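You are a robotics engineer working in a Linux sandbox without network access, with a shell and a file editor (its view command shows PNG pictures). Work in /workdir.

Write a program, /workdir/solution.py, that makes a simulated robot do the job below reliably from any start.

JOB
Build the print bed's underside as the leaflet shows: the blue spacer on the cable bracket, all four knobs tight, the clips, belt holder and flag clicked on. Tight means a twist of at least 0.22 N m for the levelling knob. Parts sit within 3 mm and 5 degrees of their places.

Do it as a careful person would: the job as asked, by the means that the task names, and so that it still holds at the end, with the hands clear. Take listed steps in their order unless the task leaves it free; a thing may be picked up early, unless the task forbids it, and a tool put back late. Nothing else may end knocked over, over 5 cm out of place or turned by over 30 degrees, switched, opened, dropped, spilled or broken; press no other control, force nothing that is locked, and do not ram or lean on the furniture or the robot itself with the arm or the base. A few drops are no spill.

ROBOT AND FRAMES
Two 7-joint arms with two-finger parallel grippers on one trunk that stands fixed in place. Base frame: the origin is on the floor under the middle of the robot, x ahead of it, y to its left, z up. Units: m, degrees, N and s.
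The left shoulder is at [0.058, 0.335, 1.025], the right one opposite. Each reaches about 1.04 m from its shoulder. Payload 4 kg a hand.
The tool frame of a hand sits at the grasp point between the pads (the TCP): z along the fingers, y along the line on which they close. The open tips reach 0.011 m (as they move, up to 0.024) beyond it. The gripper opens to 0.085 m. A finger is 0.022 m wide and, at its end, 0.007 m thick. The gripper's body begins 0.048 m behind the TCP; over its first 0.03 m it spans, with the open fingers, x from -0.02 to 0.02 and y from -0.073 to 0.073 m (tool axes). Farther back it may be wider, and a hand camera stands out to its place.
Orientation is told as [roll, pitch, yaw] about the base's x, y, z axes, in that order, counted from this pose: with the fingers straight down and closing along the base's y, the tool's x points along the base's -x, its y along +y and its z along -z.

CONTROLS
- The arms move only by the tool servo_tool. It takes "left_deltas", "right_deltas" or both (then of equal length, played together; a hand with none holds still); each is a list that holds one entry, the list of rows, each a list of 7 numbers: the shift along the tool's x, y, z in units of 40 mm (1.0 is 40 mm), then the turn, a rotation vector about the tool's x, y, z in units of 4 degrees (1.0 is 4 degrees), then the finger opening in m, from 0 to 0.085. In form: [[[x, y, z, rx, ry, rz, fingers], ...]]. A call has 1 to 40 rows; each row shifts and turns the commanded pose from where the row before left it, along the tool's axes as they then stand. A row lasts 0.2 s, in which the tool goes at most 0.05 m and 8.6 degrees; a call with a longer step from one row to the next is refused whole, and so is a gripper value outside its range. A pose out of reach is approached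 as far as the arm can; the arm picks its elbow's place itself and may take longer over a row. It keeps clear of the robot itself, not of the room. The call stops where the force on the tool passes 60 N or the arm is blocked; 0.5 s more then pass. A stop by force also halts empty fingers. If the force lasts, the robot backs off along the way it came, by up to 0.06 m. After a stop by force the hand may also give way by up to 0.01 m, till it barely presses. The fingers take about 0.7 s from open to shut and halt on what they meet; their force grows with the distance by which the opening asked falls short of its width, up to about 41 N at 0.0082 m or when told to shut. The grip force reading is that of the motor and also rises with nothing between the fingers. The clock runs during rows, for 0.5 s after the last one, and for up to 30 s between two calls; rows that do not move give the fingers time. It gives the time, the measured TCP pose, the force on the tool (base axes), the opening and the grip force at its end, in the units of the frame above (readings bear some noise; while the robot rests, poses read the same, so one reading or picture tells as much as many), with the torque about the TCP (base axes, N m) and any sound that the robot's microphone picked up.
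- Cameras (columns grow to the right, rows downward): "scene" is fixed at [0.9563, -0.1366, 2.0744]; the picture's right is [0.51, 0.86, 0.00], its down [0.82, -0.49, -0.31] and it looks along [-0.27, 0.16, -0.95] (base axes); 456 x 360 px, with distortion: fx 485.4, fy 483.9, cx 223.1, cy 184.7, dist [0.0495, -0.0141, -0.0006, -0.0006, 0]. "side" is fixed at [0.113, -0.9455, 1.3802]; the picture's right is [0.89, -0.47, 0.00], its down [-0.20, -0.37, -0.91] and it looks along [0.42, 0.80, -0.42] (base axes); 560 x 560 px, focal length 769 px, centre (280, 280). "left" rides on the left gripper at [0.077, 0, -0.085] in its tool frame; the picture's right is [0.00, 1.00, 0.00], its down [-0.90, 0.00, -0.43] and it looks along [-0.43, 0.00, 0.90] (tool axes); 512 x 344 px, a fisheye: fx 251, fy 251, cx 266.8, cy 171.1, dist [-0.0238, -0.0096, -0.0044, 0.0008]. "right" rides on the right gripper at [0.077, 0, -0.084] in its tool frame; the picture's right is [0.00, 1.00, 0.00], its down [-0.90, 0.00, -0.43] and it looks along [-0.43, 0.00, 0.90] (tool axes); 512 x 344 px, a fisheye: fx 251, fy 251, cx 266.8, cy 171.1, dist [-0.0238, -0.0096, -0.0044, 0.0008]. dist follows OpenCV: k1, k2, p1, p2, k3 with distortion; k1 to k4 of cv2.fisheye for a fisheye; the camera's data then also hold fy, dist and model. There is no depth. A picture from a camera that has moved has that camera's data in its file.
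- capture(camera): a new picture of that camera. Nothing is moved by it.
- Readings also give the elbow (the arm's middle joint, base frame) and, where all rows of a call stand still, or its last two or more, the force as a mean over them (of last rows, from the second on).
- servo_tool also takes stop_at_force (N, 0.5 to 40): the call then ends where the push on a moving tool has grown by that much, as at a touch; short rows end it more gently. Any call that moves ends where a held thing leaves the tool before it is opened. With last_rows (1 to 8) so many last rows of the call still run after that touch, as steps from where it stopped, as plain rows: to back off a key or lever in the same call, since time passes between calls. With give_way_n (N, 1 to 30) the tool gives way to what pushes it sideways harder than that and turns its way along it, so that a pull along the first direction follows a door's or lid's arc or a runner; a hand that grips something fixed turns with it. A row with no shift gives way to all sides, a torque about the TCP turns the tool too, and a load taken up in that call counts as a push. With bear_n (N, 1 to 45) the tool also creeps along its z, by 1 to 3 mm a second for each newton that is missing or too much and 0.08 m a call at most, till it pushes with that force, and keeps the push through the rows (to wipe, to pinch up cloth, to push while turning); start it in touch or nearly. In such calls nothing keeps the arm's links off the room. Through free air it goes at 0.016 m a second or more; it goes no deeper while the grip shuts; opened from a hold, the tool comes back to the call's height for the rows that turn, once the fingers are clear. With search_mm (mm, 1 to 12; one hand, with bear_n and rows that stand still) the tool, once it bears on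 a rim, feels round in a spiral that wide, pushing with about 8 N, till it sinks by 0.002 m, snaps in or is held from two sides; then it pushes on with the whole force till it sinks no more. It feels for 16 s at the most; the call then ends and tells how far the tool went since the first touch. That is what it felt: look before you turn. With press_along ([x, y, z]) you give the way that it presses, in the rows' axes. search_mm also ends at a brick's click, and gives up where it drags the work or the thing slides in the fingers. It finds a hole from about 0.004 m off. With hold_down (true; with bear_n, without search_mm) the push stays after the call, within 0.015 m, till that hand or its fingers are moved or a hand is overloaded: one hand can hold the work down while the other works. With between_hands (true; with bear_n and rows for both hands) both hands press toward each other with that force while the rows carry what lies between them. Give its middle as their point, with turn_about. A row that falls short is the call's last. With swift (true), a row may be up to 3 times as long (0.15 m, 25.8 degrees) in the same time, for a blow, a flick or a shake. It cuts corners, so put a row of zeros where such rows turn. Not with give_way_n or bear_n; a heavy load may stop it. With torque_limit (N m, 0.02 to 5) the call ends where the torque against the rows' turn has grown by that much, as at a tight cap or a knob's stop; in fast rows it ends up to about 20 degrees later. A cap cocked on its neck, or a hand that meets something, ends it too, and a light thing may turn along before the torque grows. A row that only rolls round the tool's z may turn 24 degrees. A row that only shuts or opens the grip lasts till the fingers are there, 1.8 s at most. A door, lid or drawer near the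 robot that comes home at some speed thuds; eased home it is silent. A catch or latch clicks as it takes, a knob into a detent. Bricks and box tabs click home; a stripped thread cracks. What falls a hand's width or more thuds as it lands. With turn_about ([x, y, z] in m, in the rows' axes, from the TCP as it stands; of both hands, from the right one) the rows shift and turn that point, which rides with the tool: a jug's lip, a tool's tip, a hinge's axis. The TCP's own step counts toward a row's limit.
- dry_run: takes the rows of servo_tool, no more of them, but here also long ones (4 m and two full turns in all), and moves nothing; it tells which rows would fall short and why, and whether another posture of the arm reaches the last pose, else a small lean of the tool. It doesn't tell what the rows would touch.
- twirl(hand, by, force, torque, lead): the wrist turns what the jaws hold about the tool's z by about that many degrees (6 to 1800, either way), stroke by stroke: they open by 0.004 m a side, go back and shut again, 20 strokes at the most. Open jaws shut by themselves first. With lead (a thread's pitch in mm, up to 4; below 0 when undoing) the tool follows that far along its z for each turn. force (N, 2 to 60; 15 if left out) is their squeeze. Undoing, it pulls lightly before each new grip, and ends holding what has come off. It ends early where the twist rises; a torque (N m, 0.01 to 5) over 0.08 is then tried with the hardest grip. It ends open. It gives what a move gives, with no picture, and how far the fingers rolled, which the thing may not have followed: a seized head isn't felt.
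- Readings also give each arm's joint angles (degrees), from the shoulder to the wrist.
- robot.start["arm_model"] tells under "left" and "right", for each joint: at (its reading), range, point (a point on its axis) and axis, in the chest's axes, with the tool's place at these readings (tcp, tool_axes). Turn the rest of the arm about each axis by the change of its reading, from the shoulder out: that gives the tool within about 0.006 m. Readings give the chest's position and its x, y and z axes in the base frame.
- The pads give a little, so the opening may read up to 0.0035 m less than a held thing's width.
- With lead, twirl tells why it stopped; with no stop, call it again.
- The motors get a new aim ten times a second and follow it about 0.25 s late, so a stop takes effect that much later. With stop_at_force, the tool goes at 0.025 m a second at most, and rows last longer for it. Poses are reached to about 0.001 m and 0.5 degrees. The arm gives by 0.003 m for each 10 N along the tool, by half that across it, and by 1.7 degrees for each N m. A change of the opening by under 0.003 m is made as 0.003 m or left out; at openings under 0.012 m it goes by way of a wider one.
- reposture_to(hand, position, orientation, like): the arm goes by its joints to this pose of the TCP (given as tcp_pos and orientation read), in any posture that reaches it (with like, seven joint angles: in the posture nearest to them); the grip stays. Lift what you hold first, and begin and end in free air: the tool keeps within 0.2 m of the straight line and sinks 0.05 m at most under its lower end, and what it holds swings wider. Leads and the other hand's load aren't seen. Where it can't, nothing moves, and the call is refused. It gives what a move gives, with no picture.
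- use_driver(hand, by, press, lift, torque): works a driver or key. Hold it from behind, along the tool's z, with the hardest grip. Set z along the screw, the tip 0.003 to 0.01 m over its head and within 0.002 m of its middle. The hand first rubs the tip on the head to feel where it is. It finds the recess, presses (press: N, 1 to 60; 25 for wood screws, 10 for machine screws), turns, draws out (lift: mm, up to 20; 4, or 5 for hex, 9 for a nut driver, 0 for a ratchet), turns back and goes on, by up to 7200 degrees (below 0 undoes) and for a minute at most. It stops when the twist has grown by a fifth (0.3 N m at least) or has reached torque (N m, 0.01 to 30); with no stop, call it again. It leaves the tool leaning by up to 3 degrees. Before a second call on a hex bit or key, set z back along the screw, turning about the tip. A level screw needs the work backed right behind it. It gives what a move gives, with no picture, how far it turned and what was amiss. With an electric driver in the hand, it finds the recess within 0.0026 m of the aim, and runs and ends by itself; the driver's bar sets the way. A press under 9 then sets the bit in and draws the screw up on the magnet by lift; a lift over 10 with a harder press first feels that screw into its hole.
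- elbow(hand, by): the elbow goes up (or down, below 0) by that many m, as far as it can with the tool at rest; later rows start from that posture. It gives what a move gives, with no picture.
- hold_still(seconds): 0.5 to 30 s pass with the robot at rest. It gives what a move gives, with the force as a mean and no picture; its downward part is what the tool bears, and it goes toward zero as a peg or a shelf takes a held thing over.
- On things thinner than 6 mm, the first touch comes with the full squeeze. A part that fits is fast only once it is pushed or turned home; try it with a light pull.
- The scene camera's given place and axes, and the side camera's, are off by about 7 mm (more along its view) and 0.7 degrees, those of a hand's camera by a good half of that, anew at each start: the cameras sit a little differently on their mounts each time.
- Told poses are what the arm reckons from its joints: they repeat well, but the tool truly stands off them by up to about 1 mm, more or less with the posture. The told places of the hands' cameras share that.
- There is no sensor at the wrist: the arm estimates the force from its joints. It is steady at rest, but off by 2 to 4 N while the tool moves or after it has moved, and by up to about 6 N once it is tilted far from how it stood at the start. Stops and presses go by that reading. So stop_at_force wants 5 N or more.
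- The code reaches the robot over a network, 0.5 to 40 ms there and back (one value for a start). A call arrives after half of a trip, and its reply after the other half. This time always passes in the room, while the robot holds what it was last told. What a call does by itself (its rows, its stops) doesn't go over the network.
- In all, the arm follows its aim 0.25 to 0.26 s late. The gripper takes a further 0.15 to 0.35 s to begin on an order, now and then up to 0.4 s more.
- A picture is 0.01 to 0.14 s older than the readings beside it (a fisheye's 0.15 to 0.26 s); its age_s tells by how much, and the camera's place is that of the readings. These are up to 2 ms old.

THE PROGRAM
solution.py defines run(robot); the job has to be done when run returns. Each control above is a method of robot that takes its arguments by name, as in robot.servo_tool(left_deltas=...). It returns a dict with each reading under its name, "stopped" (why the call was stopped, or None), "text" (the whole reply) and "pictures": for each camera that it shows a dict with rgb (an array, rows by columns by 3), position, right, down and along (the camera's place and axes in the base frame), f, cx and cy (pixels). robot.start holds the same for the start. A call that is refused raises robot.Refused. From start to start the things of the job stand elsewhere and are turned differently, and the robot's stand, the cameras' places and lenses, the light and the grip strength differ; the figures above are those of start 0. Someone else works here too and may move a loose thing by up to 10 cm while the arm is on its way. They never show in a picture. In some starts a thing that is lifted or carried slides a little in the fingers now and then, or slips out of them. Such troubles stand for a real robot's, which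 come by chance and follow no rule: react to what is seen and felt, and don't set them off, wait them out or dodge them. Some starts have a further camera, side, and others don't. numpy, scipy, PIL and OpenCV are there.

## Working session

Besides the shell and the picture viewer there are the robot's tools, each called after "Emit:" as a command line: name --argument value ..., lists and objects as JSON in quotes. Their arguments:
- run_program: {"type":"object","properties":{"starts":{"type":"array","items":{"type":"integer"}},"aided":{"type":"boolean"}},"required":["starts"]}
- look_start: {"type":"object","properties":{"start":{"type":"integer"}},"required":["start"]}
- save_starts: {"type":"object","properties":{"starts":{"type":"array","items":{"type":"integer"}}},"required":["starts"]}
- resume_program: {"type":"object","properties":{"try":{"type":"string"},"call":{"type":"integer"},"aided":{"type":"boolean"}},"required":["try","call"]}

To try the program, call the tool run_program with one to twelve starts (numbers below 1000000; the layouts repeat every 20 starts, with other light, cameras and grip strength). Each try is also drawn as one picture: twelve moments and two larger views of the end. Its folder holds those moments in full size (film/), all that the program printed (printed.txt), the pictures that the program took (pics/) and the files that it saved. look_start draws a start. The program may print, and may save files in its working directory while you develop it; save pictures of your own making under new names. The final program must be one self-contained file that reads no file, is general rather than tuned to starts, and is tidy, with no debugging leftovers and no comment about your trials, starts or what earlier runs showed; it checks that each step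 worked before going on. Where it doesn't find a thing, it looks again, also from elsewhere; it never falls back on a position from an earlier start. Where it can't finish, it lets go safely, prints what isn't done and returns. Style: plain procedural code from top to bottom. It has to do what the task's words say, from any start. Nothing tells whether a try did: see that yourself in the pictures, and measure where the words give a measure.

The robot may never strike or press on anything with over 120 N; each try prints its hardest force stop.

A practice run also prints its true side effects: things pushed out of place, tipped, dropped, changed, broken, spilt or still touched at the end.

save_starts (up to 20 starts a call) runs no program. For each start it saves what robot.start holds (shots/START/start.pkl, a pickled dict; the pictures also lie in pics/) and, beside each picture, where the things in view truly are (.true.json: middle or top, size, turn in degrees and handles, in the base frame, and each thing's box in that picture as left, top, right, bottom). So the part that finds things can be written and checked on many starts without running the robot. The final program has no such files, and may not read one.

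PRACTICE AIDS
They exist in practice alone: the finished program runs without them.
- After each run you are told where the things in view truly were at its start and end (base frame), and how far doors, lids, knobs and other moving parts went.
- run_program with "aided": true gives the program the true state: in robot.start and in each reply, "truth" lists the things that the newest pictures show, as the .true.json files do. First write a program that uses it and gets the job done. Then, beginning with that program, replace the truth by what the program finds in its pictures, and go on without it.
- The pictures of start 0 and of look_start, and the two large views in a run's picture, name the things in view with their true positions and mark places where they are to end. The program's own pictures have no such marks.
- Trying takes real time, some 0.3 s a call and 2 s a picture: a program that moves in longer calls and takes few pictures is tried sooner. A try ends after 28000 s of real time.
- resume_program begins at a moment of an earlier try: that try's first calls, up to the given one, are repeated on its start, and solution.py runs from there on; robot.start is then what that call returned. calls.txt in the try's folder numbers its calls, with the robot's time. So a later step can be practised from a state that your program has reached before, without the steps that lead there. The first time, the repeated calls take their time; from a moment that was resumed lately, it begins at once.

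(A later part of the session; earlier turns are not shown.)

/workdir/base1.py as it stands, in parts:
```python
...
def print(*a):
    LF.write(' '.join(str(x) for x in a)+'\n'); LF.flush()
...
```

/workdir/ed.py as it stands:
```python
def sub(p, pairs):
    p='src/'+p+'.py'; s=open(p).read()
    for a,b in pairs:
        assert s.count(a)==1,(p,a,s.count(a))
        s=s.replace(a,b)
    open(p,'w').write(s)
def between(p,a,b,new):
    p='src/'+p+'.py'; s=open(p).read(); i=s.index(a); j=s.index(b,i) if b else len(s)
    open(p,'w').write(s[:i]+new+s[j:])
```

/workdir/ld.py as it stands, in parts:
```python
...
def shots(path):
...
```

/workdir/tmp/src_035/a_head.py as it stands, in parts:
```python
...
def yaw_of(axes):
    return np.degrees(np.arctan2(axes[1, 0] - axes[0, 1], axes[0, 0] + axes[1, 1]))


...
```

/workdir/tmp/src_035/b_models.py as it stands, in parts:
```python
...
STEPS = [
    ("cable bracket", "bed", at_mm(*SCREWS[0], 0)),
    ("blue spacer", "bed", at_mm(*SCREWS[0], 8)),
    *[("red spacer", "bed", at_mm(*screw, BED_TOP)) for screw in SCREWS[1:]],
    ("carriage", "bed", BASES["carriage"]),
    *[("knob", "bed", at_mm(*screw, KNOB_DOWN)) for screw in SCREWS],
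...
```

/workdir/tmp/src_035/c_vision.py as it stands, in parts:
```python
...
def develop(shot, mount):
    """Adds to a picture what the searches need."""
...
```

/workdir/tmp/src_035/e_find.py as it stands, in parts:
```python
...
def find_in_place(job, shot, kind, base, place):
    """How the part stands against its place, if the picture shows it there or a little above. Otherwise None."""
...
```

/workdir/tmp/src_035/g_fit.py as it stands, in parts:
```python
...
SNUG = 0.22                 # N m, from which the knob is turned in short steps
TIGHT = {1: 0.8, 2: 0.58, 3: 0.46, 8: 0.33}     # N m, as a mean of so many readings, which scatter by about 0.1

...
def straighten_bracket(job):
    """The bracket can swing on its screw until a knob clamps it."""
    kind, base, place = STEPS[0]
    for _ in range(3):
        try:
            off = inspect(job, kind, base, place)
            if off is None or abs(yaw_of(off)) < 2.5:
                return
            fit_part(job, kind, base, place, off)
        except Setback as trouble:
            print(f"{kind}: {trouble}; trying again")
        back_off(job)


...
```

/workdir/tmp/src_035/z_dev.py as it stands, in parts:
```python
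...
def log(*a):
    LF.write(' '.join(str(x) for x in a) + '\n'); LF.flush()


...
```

```bash
cd /workdir && cat > t46.py <<'EOF'
import re,glob,sys,numpy as np, cv2
# net twist against the angle turned, for plain steps and ends of strokes
pts={}
for f in sorted(glob.glob('runs/030*/log.txt')+glob.glob('runs/035*/log.txt')):
    for part in open(f).read().split('STEP ')[1:]:
        if ' knob ' not in part[:12] or 'tight after' not in part or 'SETBACK' in part: continue
        total=int(re.search(r'tight after (\d+)',part)[1])
        L=[]
        for l in part.split('tight after')[0].splitlines():
            if l.startswith('  ['):
                m=re.search(r'\[(\S+), (\S+), (\S+)\] F .*Tz (\S+) g (\S+)',l)
                L.append((l,float(m[3]),float(m[4]),float(m[5])))
        T=[k for k,x in enumerate(L) if 'torque_limit' in x[0]]
        b=np.median([x[2] for x in L[T[0]:] if 42<x[3]<46])
        a=0;out=[]
        for k in range(T[0],len(L)):
            l,yaw,z,g=L[k]
            if g<40 and L[k-1][3]<40:
                a+=(L[k-1][1]-yaw+20)%360-20
                if 'STOP' not in l: out.append((a,z-b,'torque_limit' in l))
        pts.setdefault(int(part[0]),[]).append((f[5:8],f[14:17],total,out))
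img=np.full((4*260,1000,3),255,np.uint8)
for r,s in enumerate(sorted(pts)):
    Y=lambda z:int(r*260+220-z*200); X=lambda a:int((a-2050)*3)
    for z in (0,0.22,0.5,1): cv2.line(img,(0,Y(z)),(1000,Y(z)),(200,200,200),1); cv2.putText(img,str(z),(2,Y(z)),0,0.4,(0,0,0))
    for a in range(2050,2400,50): cv2.putText(img,str(a),(X(a),r*260+250),0,0.4,(0,0,0))
    for run,st,total,out in pts[s]:
        o=[(X(a),Y(z)) for a,z,t in out if a>2050]
        c=(0,0,220) if run=='035' else (220,0,0)
        for p in o: cv2.circle(img,p,2,c,-1)
        cv2.polylines(img,[np.array(o,np.int32)],False,c,1) if o else 0
    print(s,[(run,t) for run,st,t,o in pts[s]])
cv2.imwrite('tmp/a.png',img)
EOF
python t46.py
```

```text
6 [('030', 2269), ('030', 2271), ('030', 2261), ('030', 2267), ('030', 2295), ('030', 2264), ('030', 2265), ('030', 2249), ('030', 2262), ('030', 2263), ('030', 2465), ('035', 2264), ('035', 2261), ('035', 2257), ('035', 2263), ('035', 2258), ('035', 2267), ('035', 2271), ('035', 2270), ('035', 2266), ('035', 2263), ('035', 2266)]
7 [('030', 2246), ('030', 2237), ('030', 2251), ('030', 2242), ('030', 2252), ('030', 2262), ('030', 2208), ('030', 2227), ('030', 2218), ('030', 2197), ('030', 2474), ('030', 2201), ('035', 2215), ('035', 2229), ('035', 2232), ('035', 2196), ('035', 2224), ('035', 2208), ('035', 2262), ('035', 2226), ('035', 2204), ('035', 2212), ('035', 2196), ('035', 2222)]
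8 [('030', 2226), ('030', 2261), ('030', 2233), ('030', 2235), ('030', 2227), ('030', 2209), ('030', 2232), ('030', 2240), ('030', 2237), ('030', 2244), ('030', 2237), ('030', 2264), ('035', 2226), ('035', 2248), ('035', 2217), ('035', 2199), ('035', 2233), ('035', 2227), ('035', 2221), ('035', 2198), ('035', 2217), ('035', 2216), ('035', 2233), ('035', 2207)]
9 [('030', 2190), ('030', 2189), ('030', 2177), ('030', 2241), ('030', 2198), ('030', 2192), ('030', 2178), ('030', 2411), ('030', 2200), ('030', 2206), ('030', 2208), ('030', 2201), ('035', 2187), ('035', 2192), ('035', 2174), ('035', 2177), ('035', 2253), ('035', 2204), ('035', 2175), ('035', 2200), ('035', 2181), ('035', 2200), ('035', 2171), ('035', 2177)]
```

View /workdir/tmp/a.png

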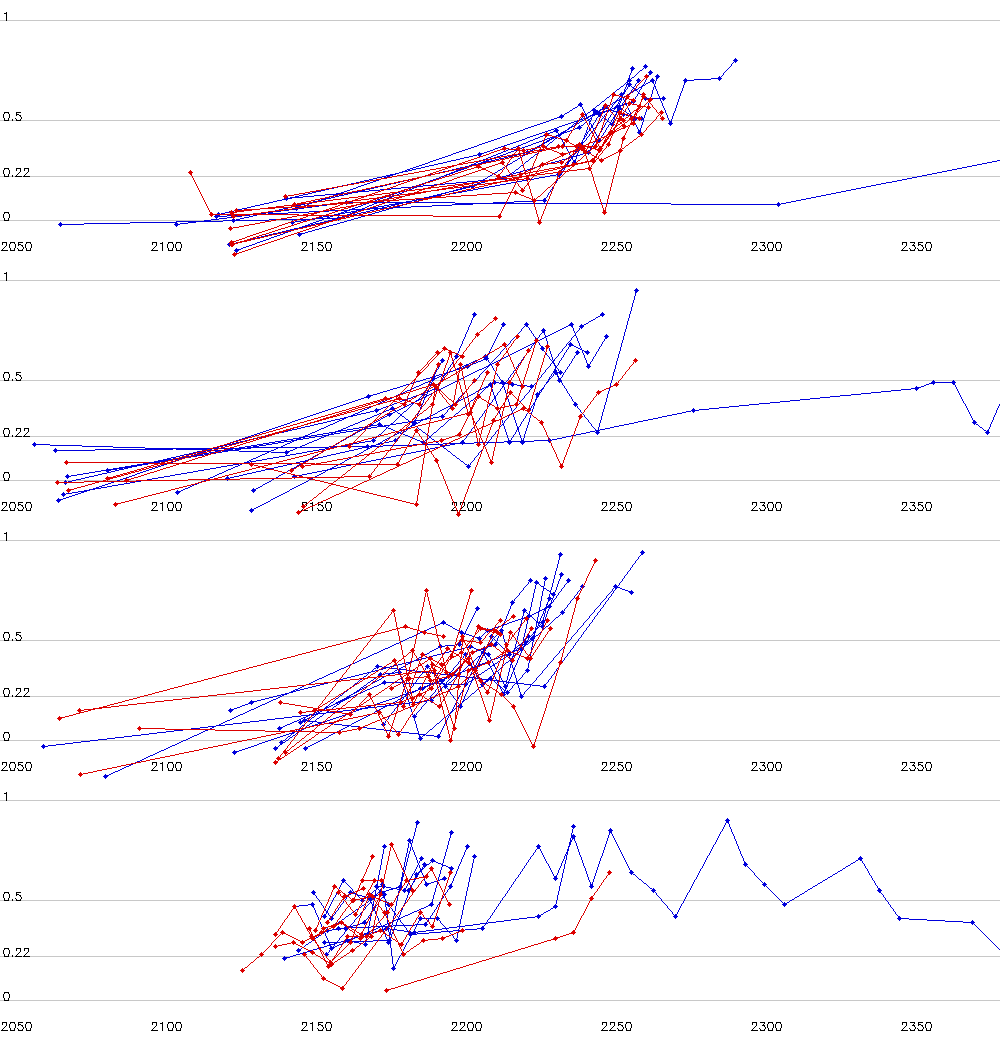

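```bash
cd /workdir && cat fb.py t32.py; grep -n "def find_in_place" -A32 src/e_find.py; grep -n "def follow" -A40 src/e_find.py; grep -n "^STEPS" -B3 -A16 src/*.py
```

```text
exec(open('tb.py').read())
exec(''.join(l.replace('#FINAL ','') for f in ('d_motion','e_find','f_grip','g_fit') for l in open(f'src/{f}.py') if not l.rstrip().endswith('#DEV')))
exec(open('fb.py').read())
C={}
def get(run,n):
    if run not in C: C[run]={s['n']:s for s in shots(f'runs/{run}/shots.pkl')}
    s=C[run][min(C[run],key=lambda k:abs(k-n))]; develop(s,s['job']['mount'][s['hand']]); return s
def crops(L,size=300,cols=4,g=.7):
    ims=[]
    for run,n,P,half in L:
        s=get(run,n); im=over(s,[],np.array(P),half,size,g); cv2.putText(im,str(s['n']),(4,14),0,.5,(255,255,0),1); ims.append(im)
    while len(ims)%cols: ims.append(ims[0]*0)
    cv2.imwrite('tmp/a.png',np.vstack([np.hstack(ims[i:i+cols]) for i in range(0,len(ims),cols)])[...,::-1])
284:def find_in_place(job, shot, kind, base, place):
285-    """How the part stands against its place, if the picture shows it there or a little above. Otherwise None."""
286-    pose = follow(job, shot, base, [(kind, base_pose(job, base) @ place)])
287-    if pose is None:
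288-        return None
289-    expected, best = pose @ place, (0.0, None)
290-    others = [thing for thing in assembly(job) if thing[0] != kind or length((thing[1] - expected)[:3, 3]) > 0.003]
291-    for lift in np.arange(0, 0.009, 0.002):
292-        start = raised(expected, lift)
293-        found, support = fit(shot, kind, start, start, [0.5, 0.5, 0.7, 0.5, 0.5, 3], others, REACHES[2:])
294-        log('     lift', mm(lift), round(support, 2), shows_in_place(shot, kind, found, support), pstr(inverse(expected) @ found))  #DEV
295-        if shows_in_place(shot, kind, found, support):
296-            best = max(best, (support - 40 * lift, inverse(expected) @ found), key=itemgetter(0))
297-    log('   check', kind, round(best[0], 2), best[1] is not None and pstr(best[1]))  #DEV
298-    return best[1]
134:def follow(job, shot, base, others=()):
135-    """Measures the bed or the carriage anew, since the board under them slides easily. None if it isn't there."""
136-    guess, others = base_pose(job, base), [thing for thing in assembly(job) if thing[0] != base] + list(others)
137-    starts = [guess] + [guess @ frame(axes=turn(z=yaw)) for yaw in (0, 2, -2, 4, -4)]
138-    best, pose, support = -1.0, guess, 0.0
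139-    for count, start in enumerate(starts):
140-        if count > 1 and support > LEAST_SUPPORT[base] + 0.12:
141-            break
142-        start = sweep(shot, base, start, grid(0.016, 0.001), others)[0] if count else start
143-        found, share = fit(shot, base, start, start, [3, 3, 0.4, 0.05, 0.05, 0.6], others, REACHES[2:])
144-        change = inverse(guess) @ found
145-        merit = share - min(0.04, 15 * length(change[:3, 3])) - 0.01 * abs(yaw_of(change))
146-        credible = length(change[:2, 3]) < 0.003 or len(edges_in_view(shot, base, found, others)) >= 100
147-        if merit > best and credible:
148-            best, pose, support = merit, found, share
149-    log('   follow', base, round(support, 2), pstr(pose))  #DEV
150-    if support < LEAST_SUPPORT[base]:
151-        return None
152-    job["bed"] = level(pose @ inverse(BASES[base]), job["bed"][2, 3])
153-    return pose
154-
155-
156-def find_bed_again(job):
157-    """Looks at the whole bed, wherever it is now."""
158-    for turned, distance in ((30, 0.26), (100, 0.3), (170, 0.33)):
159-        shot = look_at(job, nearer_hand(job, job["bed"][:3, 3]), job["bed"][:3, 3], distance, turned)
160-        if follow(job, shot, "bed") is not None:
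161-            return
162-        if any(kind == "carriage" for kind, _ in job["fitted"]):
163-            found = [pose for _, pose, _ in spot_carriage(shot, job["bed"][2, 3] + 0.01)]
164-        else:
165-            found = [pose for pose, support in [spot_bed(shot)] if support > 0.5]
166-        if found:
167-            job["bed"] = level(found[0], job["bed"][2, 3])
168-            return
169-    raise GiveUp("the bed can't be seen any more")
170-
171-
172-def in_line(shot, one, other):
173-    """Whether the camera sees these two points one behind the other."""
174-    eye = shot["camera"][:3, 3]
src/b_models.py-150-# The leaflet's steps: each part, what it goes on, and its place there. Heights are over the bed's foot.
src/b_models.py-151-CARRIAGE_HEIGHT, KNOB_ON_TIP, KNOB_DOWN = 22.0, 31.0, 26.0
src/b_models.py-152-BASES = {"bed": np.eye(4), "carriage": at_mm(0, 0, CARRIAGE_HEIGHT)}
src/b_models.py:153:STEPS = [
src/b_models.py-154-    ("cable bracket", "bed", at_mm(*SCREWS[0], 0)),
src/b_models.py-155-    ("blue spacer", "bed", at_mm(*SCREWS[0], 8)),
src/b_models.py-156-    *[("red spacer", "bed", at_mm(*screw, BED_TOP)) for screw in SCREWS[1:]],
src/b_models.py-157-    ("carriage", "bed", BASES["carriage"]),
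src/b_models.py-158-    *[("knob", "bed", at_mm(*screw, KNOB_DOWN)) for screw in SCREWS],
src/b_models.py-159-    *[("bearing", "carriage", at_mm(*seat, 5.5)) for seat in SEATS],
src/b_models.py-160-    *[("clip", "carriage", at_mm(*seat, 4)) for seat in SEATS],
src/b_models.py-161-    ("belt holder", "carriage", at_mm(0, 0, 4)),
src/b_models.py-162-    ("flag", "carriage", at_mm(*FLAG_TAB, 4)),
src/b_models.py-163-]
```

```bash
cd /workdir && cat > t47.py <<'EOF'
import sys,glob
exec(open('fb.py').read())
from multiprocessing import Pool
def one(d):
    out=[]
    for s in shots(d+'/shots.pkl'):
        j=s.get('job')
        if not j or not 6<=len(j['fitted'])<=7 and not (len(j['fitted']) in (10,13)): continue
        develop(s,j['mount'][s['hand']])
        j=dict(j)
        try: off=find_in_place(j,s,*STEPS[0])
        except Exception as e: off=None
        out.append((len(j['fitted']),s['n'],None if off is None else round(float(yaw_of(off)),1)))
    return d[5:],[o for o in out if o[2] is not None]
with Pool(4) as p:
    for r in p.imap(one,sorted(glob.glob('runs/035_*')+glob.glob('runs/030_*'))): print(*r,flush=True)
EOF
nproc; time python t47.py
```

```text
2
030_start100 [(6, 137, -0.3), (6, 216, -0.2), (7, 223, -0.5), (13, 522, -0.3), (13, 531, 0.4)]
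030_start101 [(6, 124, 0.4), (6, 203, 1.7), (7, 210, 1.1), (7, 306, 1.7), (13, 536, 1.5), (13, 544, 1.5)]
030_start102 [(6, 120, -0.2), (6, 207, 1.0), (7, 214, 0.5), (7, 310, 1.2), (13, 528, 1.4)]
030_start103 [(6, 139, 0.7), (6, 217, 0.4), (7, 224, -0.2), (13, 541, 0.1), (13, 550, -0.1)]
030_start104 [(6, 145, -1.0), (7, 233, -0.7), (13, 544, -0.6), (13, 552, -0.4)]
030_start105 [(6, 113, 0.1), (6, 116, -0.3), (6, 120, 2.0), (6, 196, 0.4), (7, 203, -0.8), (7, 300, -0.9), (13, 456, 0.1), (13, 465, 0.2)]
030_start106 [(6, 122, 0.0), (6, 200, -0.1), (7, 207, -0.3), (7, 301, -0.8), (13, 499, -0.0), (13, 508, -0.2)]
030_start107 [(6, 125, 0.4), (6, 197, 0.8), (7, 204, 0.6), (13, 522, 1.2), (13, 531, 1.3)]
030_start108 [(6, 170, -2.3), (6, 247, -0.5), (7, 254, -0.9), (7, 350, -1.2), (13, 557, -1.0), (13, 566, -0.6)]
030_start109 [(6, 123, -2.2), (6, 212, -2.1), (7, 219, -2.3), (7, 316, -2.1), (13, 520, -2.2), (13, 529, -2.5)]
030_start110 [(6, 140, 3.2), (6, 147, 0.2), (6, 150, 0.8), (6, 161, 1.1), (6, 164, 0.4), (6, 181, 1.1), (6, 184, 0.5), (6, 187, 0.9), (6, 189, 0.4), (6, 194, -0.1), (6, 270, 0.1), (7, 277, 1.5), (13, 641, 1.1), (13, 650, 1.3)]
030_start111 [(6, 122, 0.1), (6, 213, -0.3), (7, 220, 0.4), (10, 467, 0.7), (13, 606, 1.0), (13, 614, 0.8)]
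035_start128 [(6, 141, -0.3), (6, 155, -0.7), (6, 158, -1.1), (6, 161, -0.5), (6, 163, -1.0), (6, 168, -1.2), (6, 240, -0.2), (7, 247, -1.1), (7, 340, -1.2), (13, 506, -0.5), (13, 515, -0.6)]
035_start129 [(6, 125, -0.4), (6, 131, 0.1), (6, 210, 0.0), (7, 217, -0.8), (7, 305, 0.0), (13, 549, -0.4), (13, 558, -0.5)]
035_start130 [(6, 137, -0.8), (6, 221, -1.4), (7, 229, -1.9), (13, 541, -1.4), (13, 550, -1.1)]
035_start131 [(6, 122, -1.2), (6, 200, -3.5), (7, 207, -3.4), (7, 300, -3.6), (13, 525, -3.4), (13, 535, -3.4)]
035_start132 [(6, 122, 0.1), (6, 210, 1.4), (7, 217, 0.7)]
035_start133 [(6, 145, 0.7), (6, 148, 0.4), (6, 152, 1.5), (6, 229, 3.2), (7, 237, 2.5), (13, 528, 3.3), (13, 537, 2.4)]
035_start134 [(6, 120, -0.2), (6, 195, 0.9), (7, 202, 0.2), (13, 506, 0.6), (13, 513, 0.2)]
035_start135 [(6, 114, -2.0), (6, 117, -2.2), (6, 121, -1.7), (6, 205, -3.2), (7, 212, -1.7), (7, 306, -2.0), (13, 542, -2.1), (13, 552, -2.3)]
035_start136 [(6, 142, -0.3), (6, 221, 0.3), (7, 228, -0.9), (7, 317, -0.3), (13, 480, -0.8)]
035_start137 [(6, 129, -1.2), (6, 132, -1.5), (6, 211, 0.1), (7, 218, -0.7), (7, 304, -0.5), (13, 483, 0.1), (13, 492, 0.5)]
035_start138 [(6, 139, 0.6), (6, 214, 0.7), (7, 221, -0.1), (7, 315, 0.3), (13, 511, 0.8), (13, 519, 0.6)]
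035_start139 [(6, 122, 0.1), (6, 196, 0.8), (7, 203, -0.1), (7, 291, -0.4), (13, 518, 0.2), (13, 529, 0.2), (13, 538, 0.6)]
real	0m35.405s
user	1m6.207s
sys	0m3.159s
```

```bash
cd /workdir && cat build.py; cat o3.py; grep -n "straighten\|check cable" runs/03[05]_*/log.txt | awk -F: '{print $1}' | uniq -c | awk '$1>2'
```

```text
"""build.py [final | RUN STEP]"""
import sys,re,pickle,glob
from ld import shots
src=''.join(open(f).read() for f in sorted(glob.glob('src/[a-y]_*.py')))
if sys.argv[1:]==['final']:
    src=''.join(l.replace('#FINAL ','') for l in src.splitlines(True) if not l.rstrip().endswith('#DEV'))
else:
    src+=open('src/z_dev.py').read()
    if len(sys.argv)>2 and sys.argv[1]!="-":
        st=[s for s in shots(f'runs/{sys.argv[1]}/states.pkl') if len(s[1]['fitted'])==int(sys.argv[2])][0]
        src=src.replace('RESUME = None',f'RESUME = "{pickle.dumps(st).hex()}"'); print('resume at call',st[0])
    for f in sys.argv[3:]: src+=open(f).read()
open('solution.py','w').write(src); compile(src,'solution.py','exec'); print(len(src.splitlines()),'lines')


def dev_order(job):
    """one step of an o2 run, from any call of it"""
    STEPS[:] = STEPS[:7] + STEPS[10:]
    del STEPS[len(job['fitted']) + 1:]
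    job['aim'] = {hand: tool_pose(job, hand) for hand in HANDS}
    job['working'] = min(HANDS, key=lambda hand: job['aim'][hand][2, 3])
    job['loose'] = [t for t in job['loose'] if t[0] != STEPS[-1][0]]
    job['opening'] = {hand: min(0.085, round(job['now'][hand + '_finger_gap'], 3)) for hand in HANDS}
    survey(job, job['bed'][:3, 3] + [0, 0.2 * (len(STEPS) == 6 and job['aim']['left'][1, 3] > 0.5), 0], 30)
      4 runs/030_start108/log.txt
      4 runs/030_start110/log.txt
      4 runs/035_start130/log.txt
      4 runs/035_start133/log.txt
```

```bash
cd /workdir && cat > o5.py <<'EOF'


def dev_order(job):
    """straighten the bracket under a tight knob"""
    straighten_bracket(job)
    del STEPS[len(job['fitted']):]
EOF
python build.py 035_start131 7 o5.py; grep -h "check cable" runs/030_start108/log.txt runs/030_start110/log.txt runs/035_start13[03]/log.txt
```

```text
resume at call 200
1943 lines
   check cable bracket 0.0 False
   check cable bracket 0.0 False
   check cable bracket 0.73 [-0.3, 0.0, 0.0] rpy [0.2, 0.2, -1.6]
   check cable bracket 0.78 [-0.1, -0.0, -0.3] rpy [0.2, 0.1, -2.3]
   check cable bracket 0.83 [-0.0, 0.4, -0.3] rpy [-0.1, 0.2, -0.8]
   check cable bracket 0.79 [0.1, -0.2, 0.0] rpy [0.1, 0.1, 3.2]
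   check cable bracket 0.81 [-0.2, 0.5, 0.2] rpy [-0.0, 0.1, 0.2]
   check cable bracket 0.76 [-0.1, 0.4, -0.1] rpy [0.0, 0.0, 0.9]
   check cable bracket 0.0 False
   check cable bracket 0.0 False
   check cable bracket 0.83 [-0.3, -0.2, 0.3] rpy [0.1, -0.0, -1.5]
   check cable bracket 0.81 [0.0, 0.1, -0.1] rpy [0.3, 0.1, -0.7]
   check cable bracket 0.0 False
   check cable bracket 0.0 False
   check cable bracket 0.88 [0.2, 0.5, -0.2] rpy [0.1, 0.2, 0.1]
   check cable bracket 0.81 [0.3, 0.2, 0.2] rpy [0.1, 0.1, 0.7]
```

Emit:
resume_program --try "035_start131" --call 200

```text
start 131: the program ran to its end; ended at 506 s after 58 calls; force stops 0; side effects: none; picture: runs/036_start131/film.png
truly, at the start (base frame, m): cable bracket middle [0.827, 0.209, 0.758], turned -180.0 degrees; short bed spacer middle [0.777, 0.225, 0.756], turned -90.0 degrees; long bed spacer middle [0.73, 0.225, 0.758], turned -90.0 degrees; long bed spacer middle [0.683, 0.225, 0.758], turned -90.0 degrees; long bed spacer middle [0.636, 0.225, 0.758], turned -90.0 degrees; bed carriage middle [0.715, 0.363, 0.767], turned -90.0 degrees; linear bearing middle [0.769, -0.213, 0.76], turned -90.0 degrees; linear bearing middle [0.769, -0.273, 0.76], turned -90.0 degrees; linear bearing middle [0.701, -0.273, 0.76], turned -90.0 degrees; levelling knob middle [0.771, -0.073, 0.757], turned -90.0 degrees; levelling knob middle [0.771, -0.143, 0.757], turned -90.0 degrees; levelling knob middle [0.701, -0.073, 0.757], turned -90.0 degrees; levelling knob middle [0.701, -0.143, 0.757], turned -90.0 degrees; bearing clip middle [0.637, -0.202, 0.762], turned -90.0 degrees; bearing clip middle [0.637, -0.272, 0.762], turned -90.0 degrees; bearing clip middle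 [0.701, -0.212, 0.762], turned -90.0 degrees
truly, at the end (base frame, m): cable bracket middle [0.779, 0.151, 0.758], turned -93.0 degrees; long bed spacer middle [0.615, 0.0, 0.762], turned -114.0 degrees; long bed spacer middle [0.613, 0.15, 0.762], turned -93.0 degrees; long bed spacer middle [0.764, 0.002, 0.762], turned -109.0 degrees; bed carriage middle [0.689, 0.076, 0.777], turned -89.0 degrees; linear bearing middle [0.768, -0.212, 0.76], turned -90.0 degrees; linear bearing middle [0.769, -0.272, 0.76], turned -90.0 degrees; linear bearing middle [0.701, -0.272, 0.76], turned -90.0 degrees; levelling knob middle [0.77, -0.072, 0.757], turned -90.0 degrees; levelling knob middle [0.77, -0.142, 0.757], turned -90.0 degrees; levelling knob middle [0.762, 0.152, 0.783], turned -87.0 degrees; levelling knob middle [0.7, -0.142, 0.757], turned -90.0 degrees; bearing clip middle [0.636, -0.202, 0.762], turned -90.0 degrees; bearing clip middle [0.637, -0.272, 0.762], turned -90.0 degrees; bearing clip middle [0.7, -0.211, 0.762], turned -90.0 degrees; belt holder middle [0.636, -0.073, 0.759], turned 0.0 degrees
All parts are fitted.
```

```bash
cd /workdir && cat > tmp/e.py <<'EOF'
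from ed import *
sub('g_fit', [
('''TIGHT = {1: 0.8, 2: 0.58, 3: 0.46, 8: 0.33} ''', '''TIGHT = {1: 0.85, 2: 0.6, 3: 0.5, 8: 0.35} '''),
('''            if off is None or abs(yaw_of(off)) < 2.5:''', '''            if off is None or abs(yaw_of(off)) < 1.8:'''),
])
EOF
PYTHONPATH=. python tmp/e.py
python build.py 030_start109 6 o5.py
```

```text
resume at call 123
1943 lines
```

Emit:
resume_program --try "030_start109" --call 123

```text
start 109: the program ran to its end; ended at 247 s after 14 calls; force stops 1, the hardest at 60 N; side effects: none; picture: runs/037_start109/film.png
truly, at the start (base frame, m): cable bracket middle [0.827, 0.209, 0.758], turned -180.0 degrees; short bed spacer middle [0.777, 0.225, 0.756], turned -90.0 degrees; long bed spacer middle [0.73, 0.225, 0.758], turned -90.0 degrees; long bed spacer middle [0.683, 0.225, 0.758], turned -90.0 degrees; long bed spacer middle [0.636, 0.225, 0.758], turned -90.0 degrees; bed carriage middle [0.715, 0.363, 0.767], turned -90.0 degrees; linear bearing middle [0.769, -0.213, 0.76], turned -90.0 degrees; linear bearing middle [0.769, -0.273, 0.76], turned -90.0 degrees; linear bearing middle [0.701, -0.273, 0.76], turned -90.0 degrees; levelling knob middle [0.771, -0.073, 0.757], turned -90.0 degrees; levelling knob middle [0.771, -0.143, 0.757], turned -90.0 degrees; levelling knob middle [0.701, -0.073, 0.757], turned -90.0 degrees; levelling knob middle [0.701, -0.143, 0.757], turned -90.0 degrees; bearing clip middle [0.637, -0.202, 0.762], turned -90.0 degrees; bearing clip middle [0.637, -0.272, 0.762], turned -90.0 degrees; bearing clip middle [0.701, -0.212, 0.762], turned -90.0 degrees
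truly, at the end (base frame, m): cable bracket middle [0.784, 0.149, 0.758], turned -91.0 degrees; short bed spacer middle [0.768, 0.15, 0.764], turned -94.0 degrees; long bed spacer middle [0.618, 0.15, 0.762], turned -95.0 degrees; long bed spacer middle [0.617, 0.0, 0.762], turned -120.0 degrees; long bed spacer middle [0.768, -0.001, 0.762], turned -98.0 degrees; bed carriage middle [0.692, 0.075, 0.777], turned -90.0 degrees; linear bearing middle [0.77, -0.213, 0.76], turned -90.0 degrees; linear bearing middle [0.77, -0.273, 0.76], turned -90.0 degrees; linear bearing middle [0.702, -0.273, 0.76], turned -90.0 degrees; levelling knob middle [0.773, -0.073, 0.757], turned -90.0 degrees; levelling knob middle [0.772, -0.143, 0.757], turned -90.0 degrees; levelling knob middle [0.703, -0.073, 0.757], turned -90.0 degrees; levelling knob middle [0.702, -0.143, 0.757], turned -90.0 degrees; bearing clip middle [0.638, -0.202, 0.762], turned -90.0 degrees; bearing clip middle [0.638, -0.272, 0.762], turned -90.0 degrees; bearing clip middle [0.702, -0.212, 0.762], turned -90.0 degrees
All parts are fitted.
```

```bash
cd /workdir && grep -v "lift\|shot" runs/037_start109/log.txt | cut -c1-190; python build.py 035_start135 6 o5.py; sed -i 's/abs(yaw_of(off)) < 1.8/abs(yaw_of(off)) < 1.3/' solution.py
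```

```text
  [124] t221.4 l  2  [770.7, 147.5, 843.2] [-0.3, -5.7, 15.5] F [0.0, -0.9, 0.5] Tz 0.1 g 85.3 0.0 q7 143  
  [125] t222.3 l  2  [770.7, 147.5, 843.1] [-0.3, -5.6, 15.5] F [0.2, -0.9, 0.0] Tz 0.1 g 85.3 0.0 q7 143  
   follow bed 0.77 [692.6, 76.2, 748.7] rpy [0.0, -0.0, -0.3]
   follow bed 0.78 [692.6, 76.2, 748.7] rpy [0.0, -0.0, -0.3]
   check cable bracket 0.78 [-0.1, -0.4, -0.4] rpy [0.1, 0.1, -2.1]
  [127] t228.1 l  24  [792.3, 149.7, 805.3] [0.2, 8.1, 177.8] F [-0.4, -0.7, 2.7] Tz 0.02 g 37.6 0.0 q7 -14  
  [128] t230.0 l  7 {'stop_at_force': 10} [792.5, 150.0, 777.1] [0.2, 8.1, 177.8] F [1.0, -0.3, -0.4] Tz 0.07 g 37.6 0.1 q7 -14  
  [129] t231.7 l  2  [792.5, 150.0, 777.3] [0.2, 8.1, 177.8] F [1.1, -0.4, -0.1] Tz 0.07 g 20.0 48.6 q7 -14  
  [130] t232.4 l  1 {'stop_at_force': 10} [793.4, 150.6, 777.2] [-0.3, 7.9, 179.7] F [-0.3, -0.3, 1.5] Tz 0.1 g 20.0 48.7 q7 -16  
   home off [0.8, 0.0, -0.1] 
  [131] t233.8 l  2  [793.6, 150.6, 778.2] [0.0, 8.1, 179.7] F [0.4, -0.7, 0.4] Tz 0.07 g 30.8 0.0 q7 -16  
  [132] t236.0 l  8  [792.7, 150.4, 828.2] [0.0, 8.1, 179.7] F [-0.9, -0.7, -0.2] Tz -0.12 g 30.8 0.0 q7 -15  
   follow bed 0.81 [692.7, 76.1, 749.1] rpy [-0.0, -0.0, -0.5]
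   check cable bracket 0.76 [0.0, 0.4, 0.0] rpy [-0.0, 0.2, -0.4]
  [134] t241.3 l  23  [771.2, 147.6, 844.0] [-0.7, -6.0, 15.8] F [0.9, -0.1, -0.5] Tz -0.06 g 30.8 0.2 q7 143  
  [135] t243.4 l  2  [770.9, 147.1, 843.2] [-0.4, -5.9, 15.8] F [0.5, 0.1, -0.2] Tz 0.04 g 84.8 0.1 q7 143  
   follow bed 0.8 [692.3, 76.3, 748.7] rpy [0.0, -0.0, -0.3]
   follow bed 0.79 [692.3, 76.3, 748.7] rpy [0.0, -0.0, -0.3]
   check cable bracket 0.73 [0.2, -0.1, 0.1] rpy [0.1, -0.0, -0.2]
  [137] t247.1 l  13  [429.0, 445.0, 1025.6] [-0.1, -5.0, 55.0] F [0.4, 0.0, -0.9] Tz -0.13 g 84.8 0.0 q7 134  
resume at call 114
1943 lines
```

```bash
cd /workdir && python build.py final && python lint.py | grep -v "unused local"; awk 'length>120' solution.py | wc -l; grep -n "DEV\|dev_\|log(\|open(\|pickle\|truth" solution.py; cp solution.py tmp/final_038.py; cp -r src tmp/src_038; grep -n "tightening a knob" -A88 solution.py | cut -d- -f2- | head -100; head -40 solution.py
```

```text
1840 lines
unused globals ['SCREW_TOP', 'make_model', 'run']
long lines []
0
474:    ratio = np.log((cv2.GaussianBlur(shot["rgb"], (0, 0), 0.7) + 6.0) / (cv2.medianBlur(shot["rgb"], 75) + 6.0))
672:    layers = np.float32(np.dstack([np.log(shot["tone"].mean(2)), coloured | ~shot["clear"]]))
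--------------------------------------------------------------- tightening a knob

THREAD_PITCH = 0.0007
LEAST_TURN = 1500           # a knob that resists sooner has met something and isn't down
SNUG = 0.22                 # N m, from which the knob is turned in short steps
TIGHT = {1: 0.85, 2: 0.6, 3: 0.5, 8: 0.35}     # N m, as a mean of so many readings, which scatter by about 0.1


def plan_stroke(job, hand, knob, pitches):
    """The lean and the first and last yaw of a long clockwise stroke that the arm can make round the knob."""
    yaws = np.sort(heading_of(knob[:3, 3] - job["shoulder"][hand]) + SIDE[hand] * np.arange(40, 281, 4))[::-1]
    strokes = []
    for pitch in pitches:
        run = []
        for yaw in yaws:
            run = run + [yaw] if reachable(job, hand, grip_on("knob", knob, yaw, pitch)) else []
            if run:
                first = run[max(0, len(run) - 56)]
                strokes.append((first - yaw - 3 * abs(pitch), pitch, first, yaw))
    if not strokes:
        raise Setback("the hand doesn't reach round the knob")
    return max(strokes)[1:]


def arc(knob, start, end, step):
    """The grips round the knob from one yaw and pitch to another."""
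    span = length(np.subtract(end, start))
    count = int(span / (8.4 if start[1] or end[1] else step)) + 1
    return [grip_on("knob", knob, yaw, pitch) for yaw, pitch in np.linspace(start, end, count + 1)[1:]]


def yaw_after(job, hand, last):
    return last + (yaw_of(tool_pose(job, hand)[:3, :3] @ FINGERS_DOWN) - last + 60) % 360 - 60


def tare(job, hand):
    """Notes the torque that is read while the hand twists nothing."""
    job["tares"][hand] = job["tares"][hand][-23:] + [job["now"][hand + "_torque"][2]]


def turn_stroke(job, hand, knob, pitch, last, felt):
    """Turns the gripped knob clockwise, to the stroke's end or until it is tight. Tells whether it is.

    The list felt holds the twists since the last stop by torque. At such a stop the reading is useless,
    so the twist is then read off short plain steps.
    """
    for _ in range(40):
        yaw = yaw_after(job, hand, last)
        if yaw - last < 3:
            break
        if len(felt) < 2 or max(felt[-2:]) > SNUG:
            stopped = play(job, hand, arc(knob, (yaw, pitch), (max(last, yaw - 7), pitch), 4))
        else:
            stopped = play(job, hand, arc(knob, (yaw, pitch), (last, pitch), 12), torque_limit=0.35)
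        if "crack" in job["heard"]:
            raise GiveUp("a knob's thread has stripped")
        if job["now"][hand + "_finger_gap"] < 0.03:
            raise Setback("the fingers slipped off it")
        if stopped:
            felt.clear()
        else:
            felt.append(job["now"][hand + "_torque"][2] - np.median(job["tares"][hand]))
        if any(len(felt) >= count and np.mean(felt[-count:]) > least for count, least in TIGHT.items()):
            return True
    return False


def screw_down(job, hand, pitch):
    """Turns the gripped knob, which sits on its screw, stroke by stroke. Tells whether it is down and tight."""
    knob = frame((tool_pose(job, hand) @ job["held"][1])[:3, 3])
    seat = job["bed"][2, 3] + KNOB_DOWN / 1000
    last, turned, felt, job["held"] = plan_stroke(job, hand, knob, [pitch])[2], 0.0, [0.0, 0.0], None
    while turned < 3400:
        tare(job, hand)
        first = yaw_after(job, hand, last)
        tight = turn_stroke(job, hand, raised(knob, -0.0015 * (turned < 300)), pitch, last, felt)
        end = (yaw_after(job, hand, last), pitch)
        turned += first - end[0]
        job["turned"] += first - end[0]
        set_fingers(job, hand, 0.035 + RELEASE_BY)
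        tare(job, hand)
        if tight:
            return job["turned"] > LEAST_TURN
        knob = level(knob, max(seat, knob[2, 3] - (first - end[0]) / 360 * THREAD_PITCH))
        pitch, first, last = plan_stroke(job, hand, knob, range(0, 33, 4))
        play(job, hand, arc(knob, end, end, 23) + arc(knob, end, (first, pitch), 23))
        set_fingers(job, hand, 0.0)
        if not 0.03 < job["now"][hand + "_finger_gap"] < 0.038:
            raise Setback("the knob isn't on its screw")
"""Builds the underside of a print bed from its kit, in the order of the leaflet.

Every part is found in the hand cameras' pictures by its colour and then placed exactly by fitting the edges
of a model of it. The parts' sizes are in mm; everything else is in m, degrees and N, in the base frame.
"""
from functools import partial
from itertools import permutations, product
from operator import itemgetter

import cv2
import numpy as np
from scipy.spatial.transform import Rotation

UP = np.array([0.0, 0.0, 1.0])
FINGERS_DOWN = np.diag([-1.0, 1.0, -1.0])
HANDS = ("left", "right")


class Setback(Exception):
    """Something went wrong with a part, and it has to be looked for and taken anew."""


class GiveUp(Exception):
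    """A step can't be finished."""


# ---------------------------------------------------------------- poses

def turn(x=0.0, y=0.0, z=0.0):
    return Rotation.from_euler("xyz", [x, y, z], degrees=True).as_matrix()


def spin(vector):
    return Rotation.from_rotvec(vector, degrees=True).as_matrix()


def spin_of(axes):
    return Rotation.from_matrix(axes).as_rotvec(degrees=True)
```

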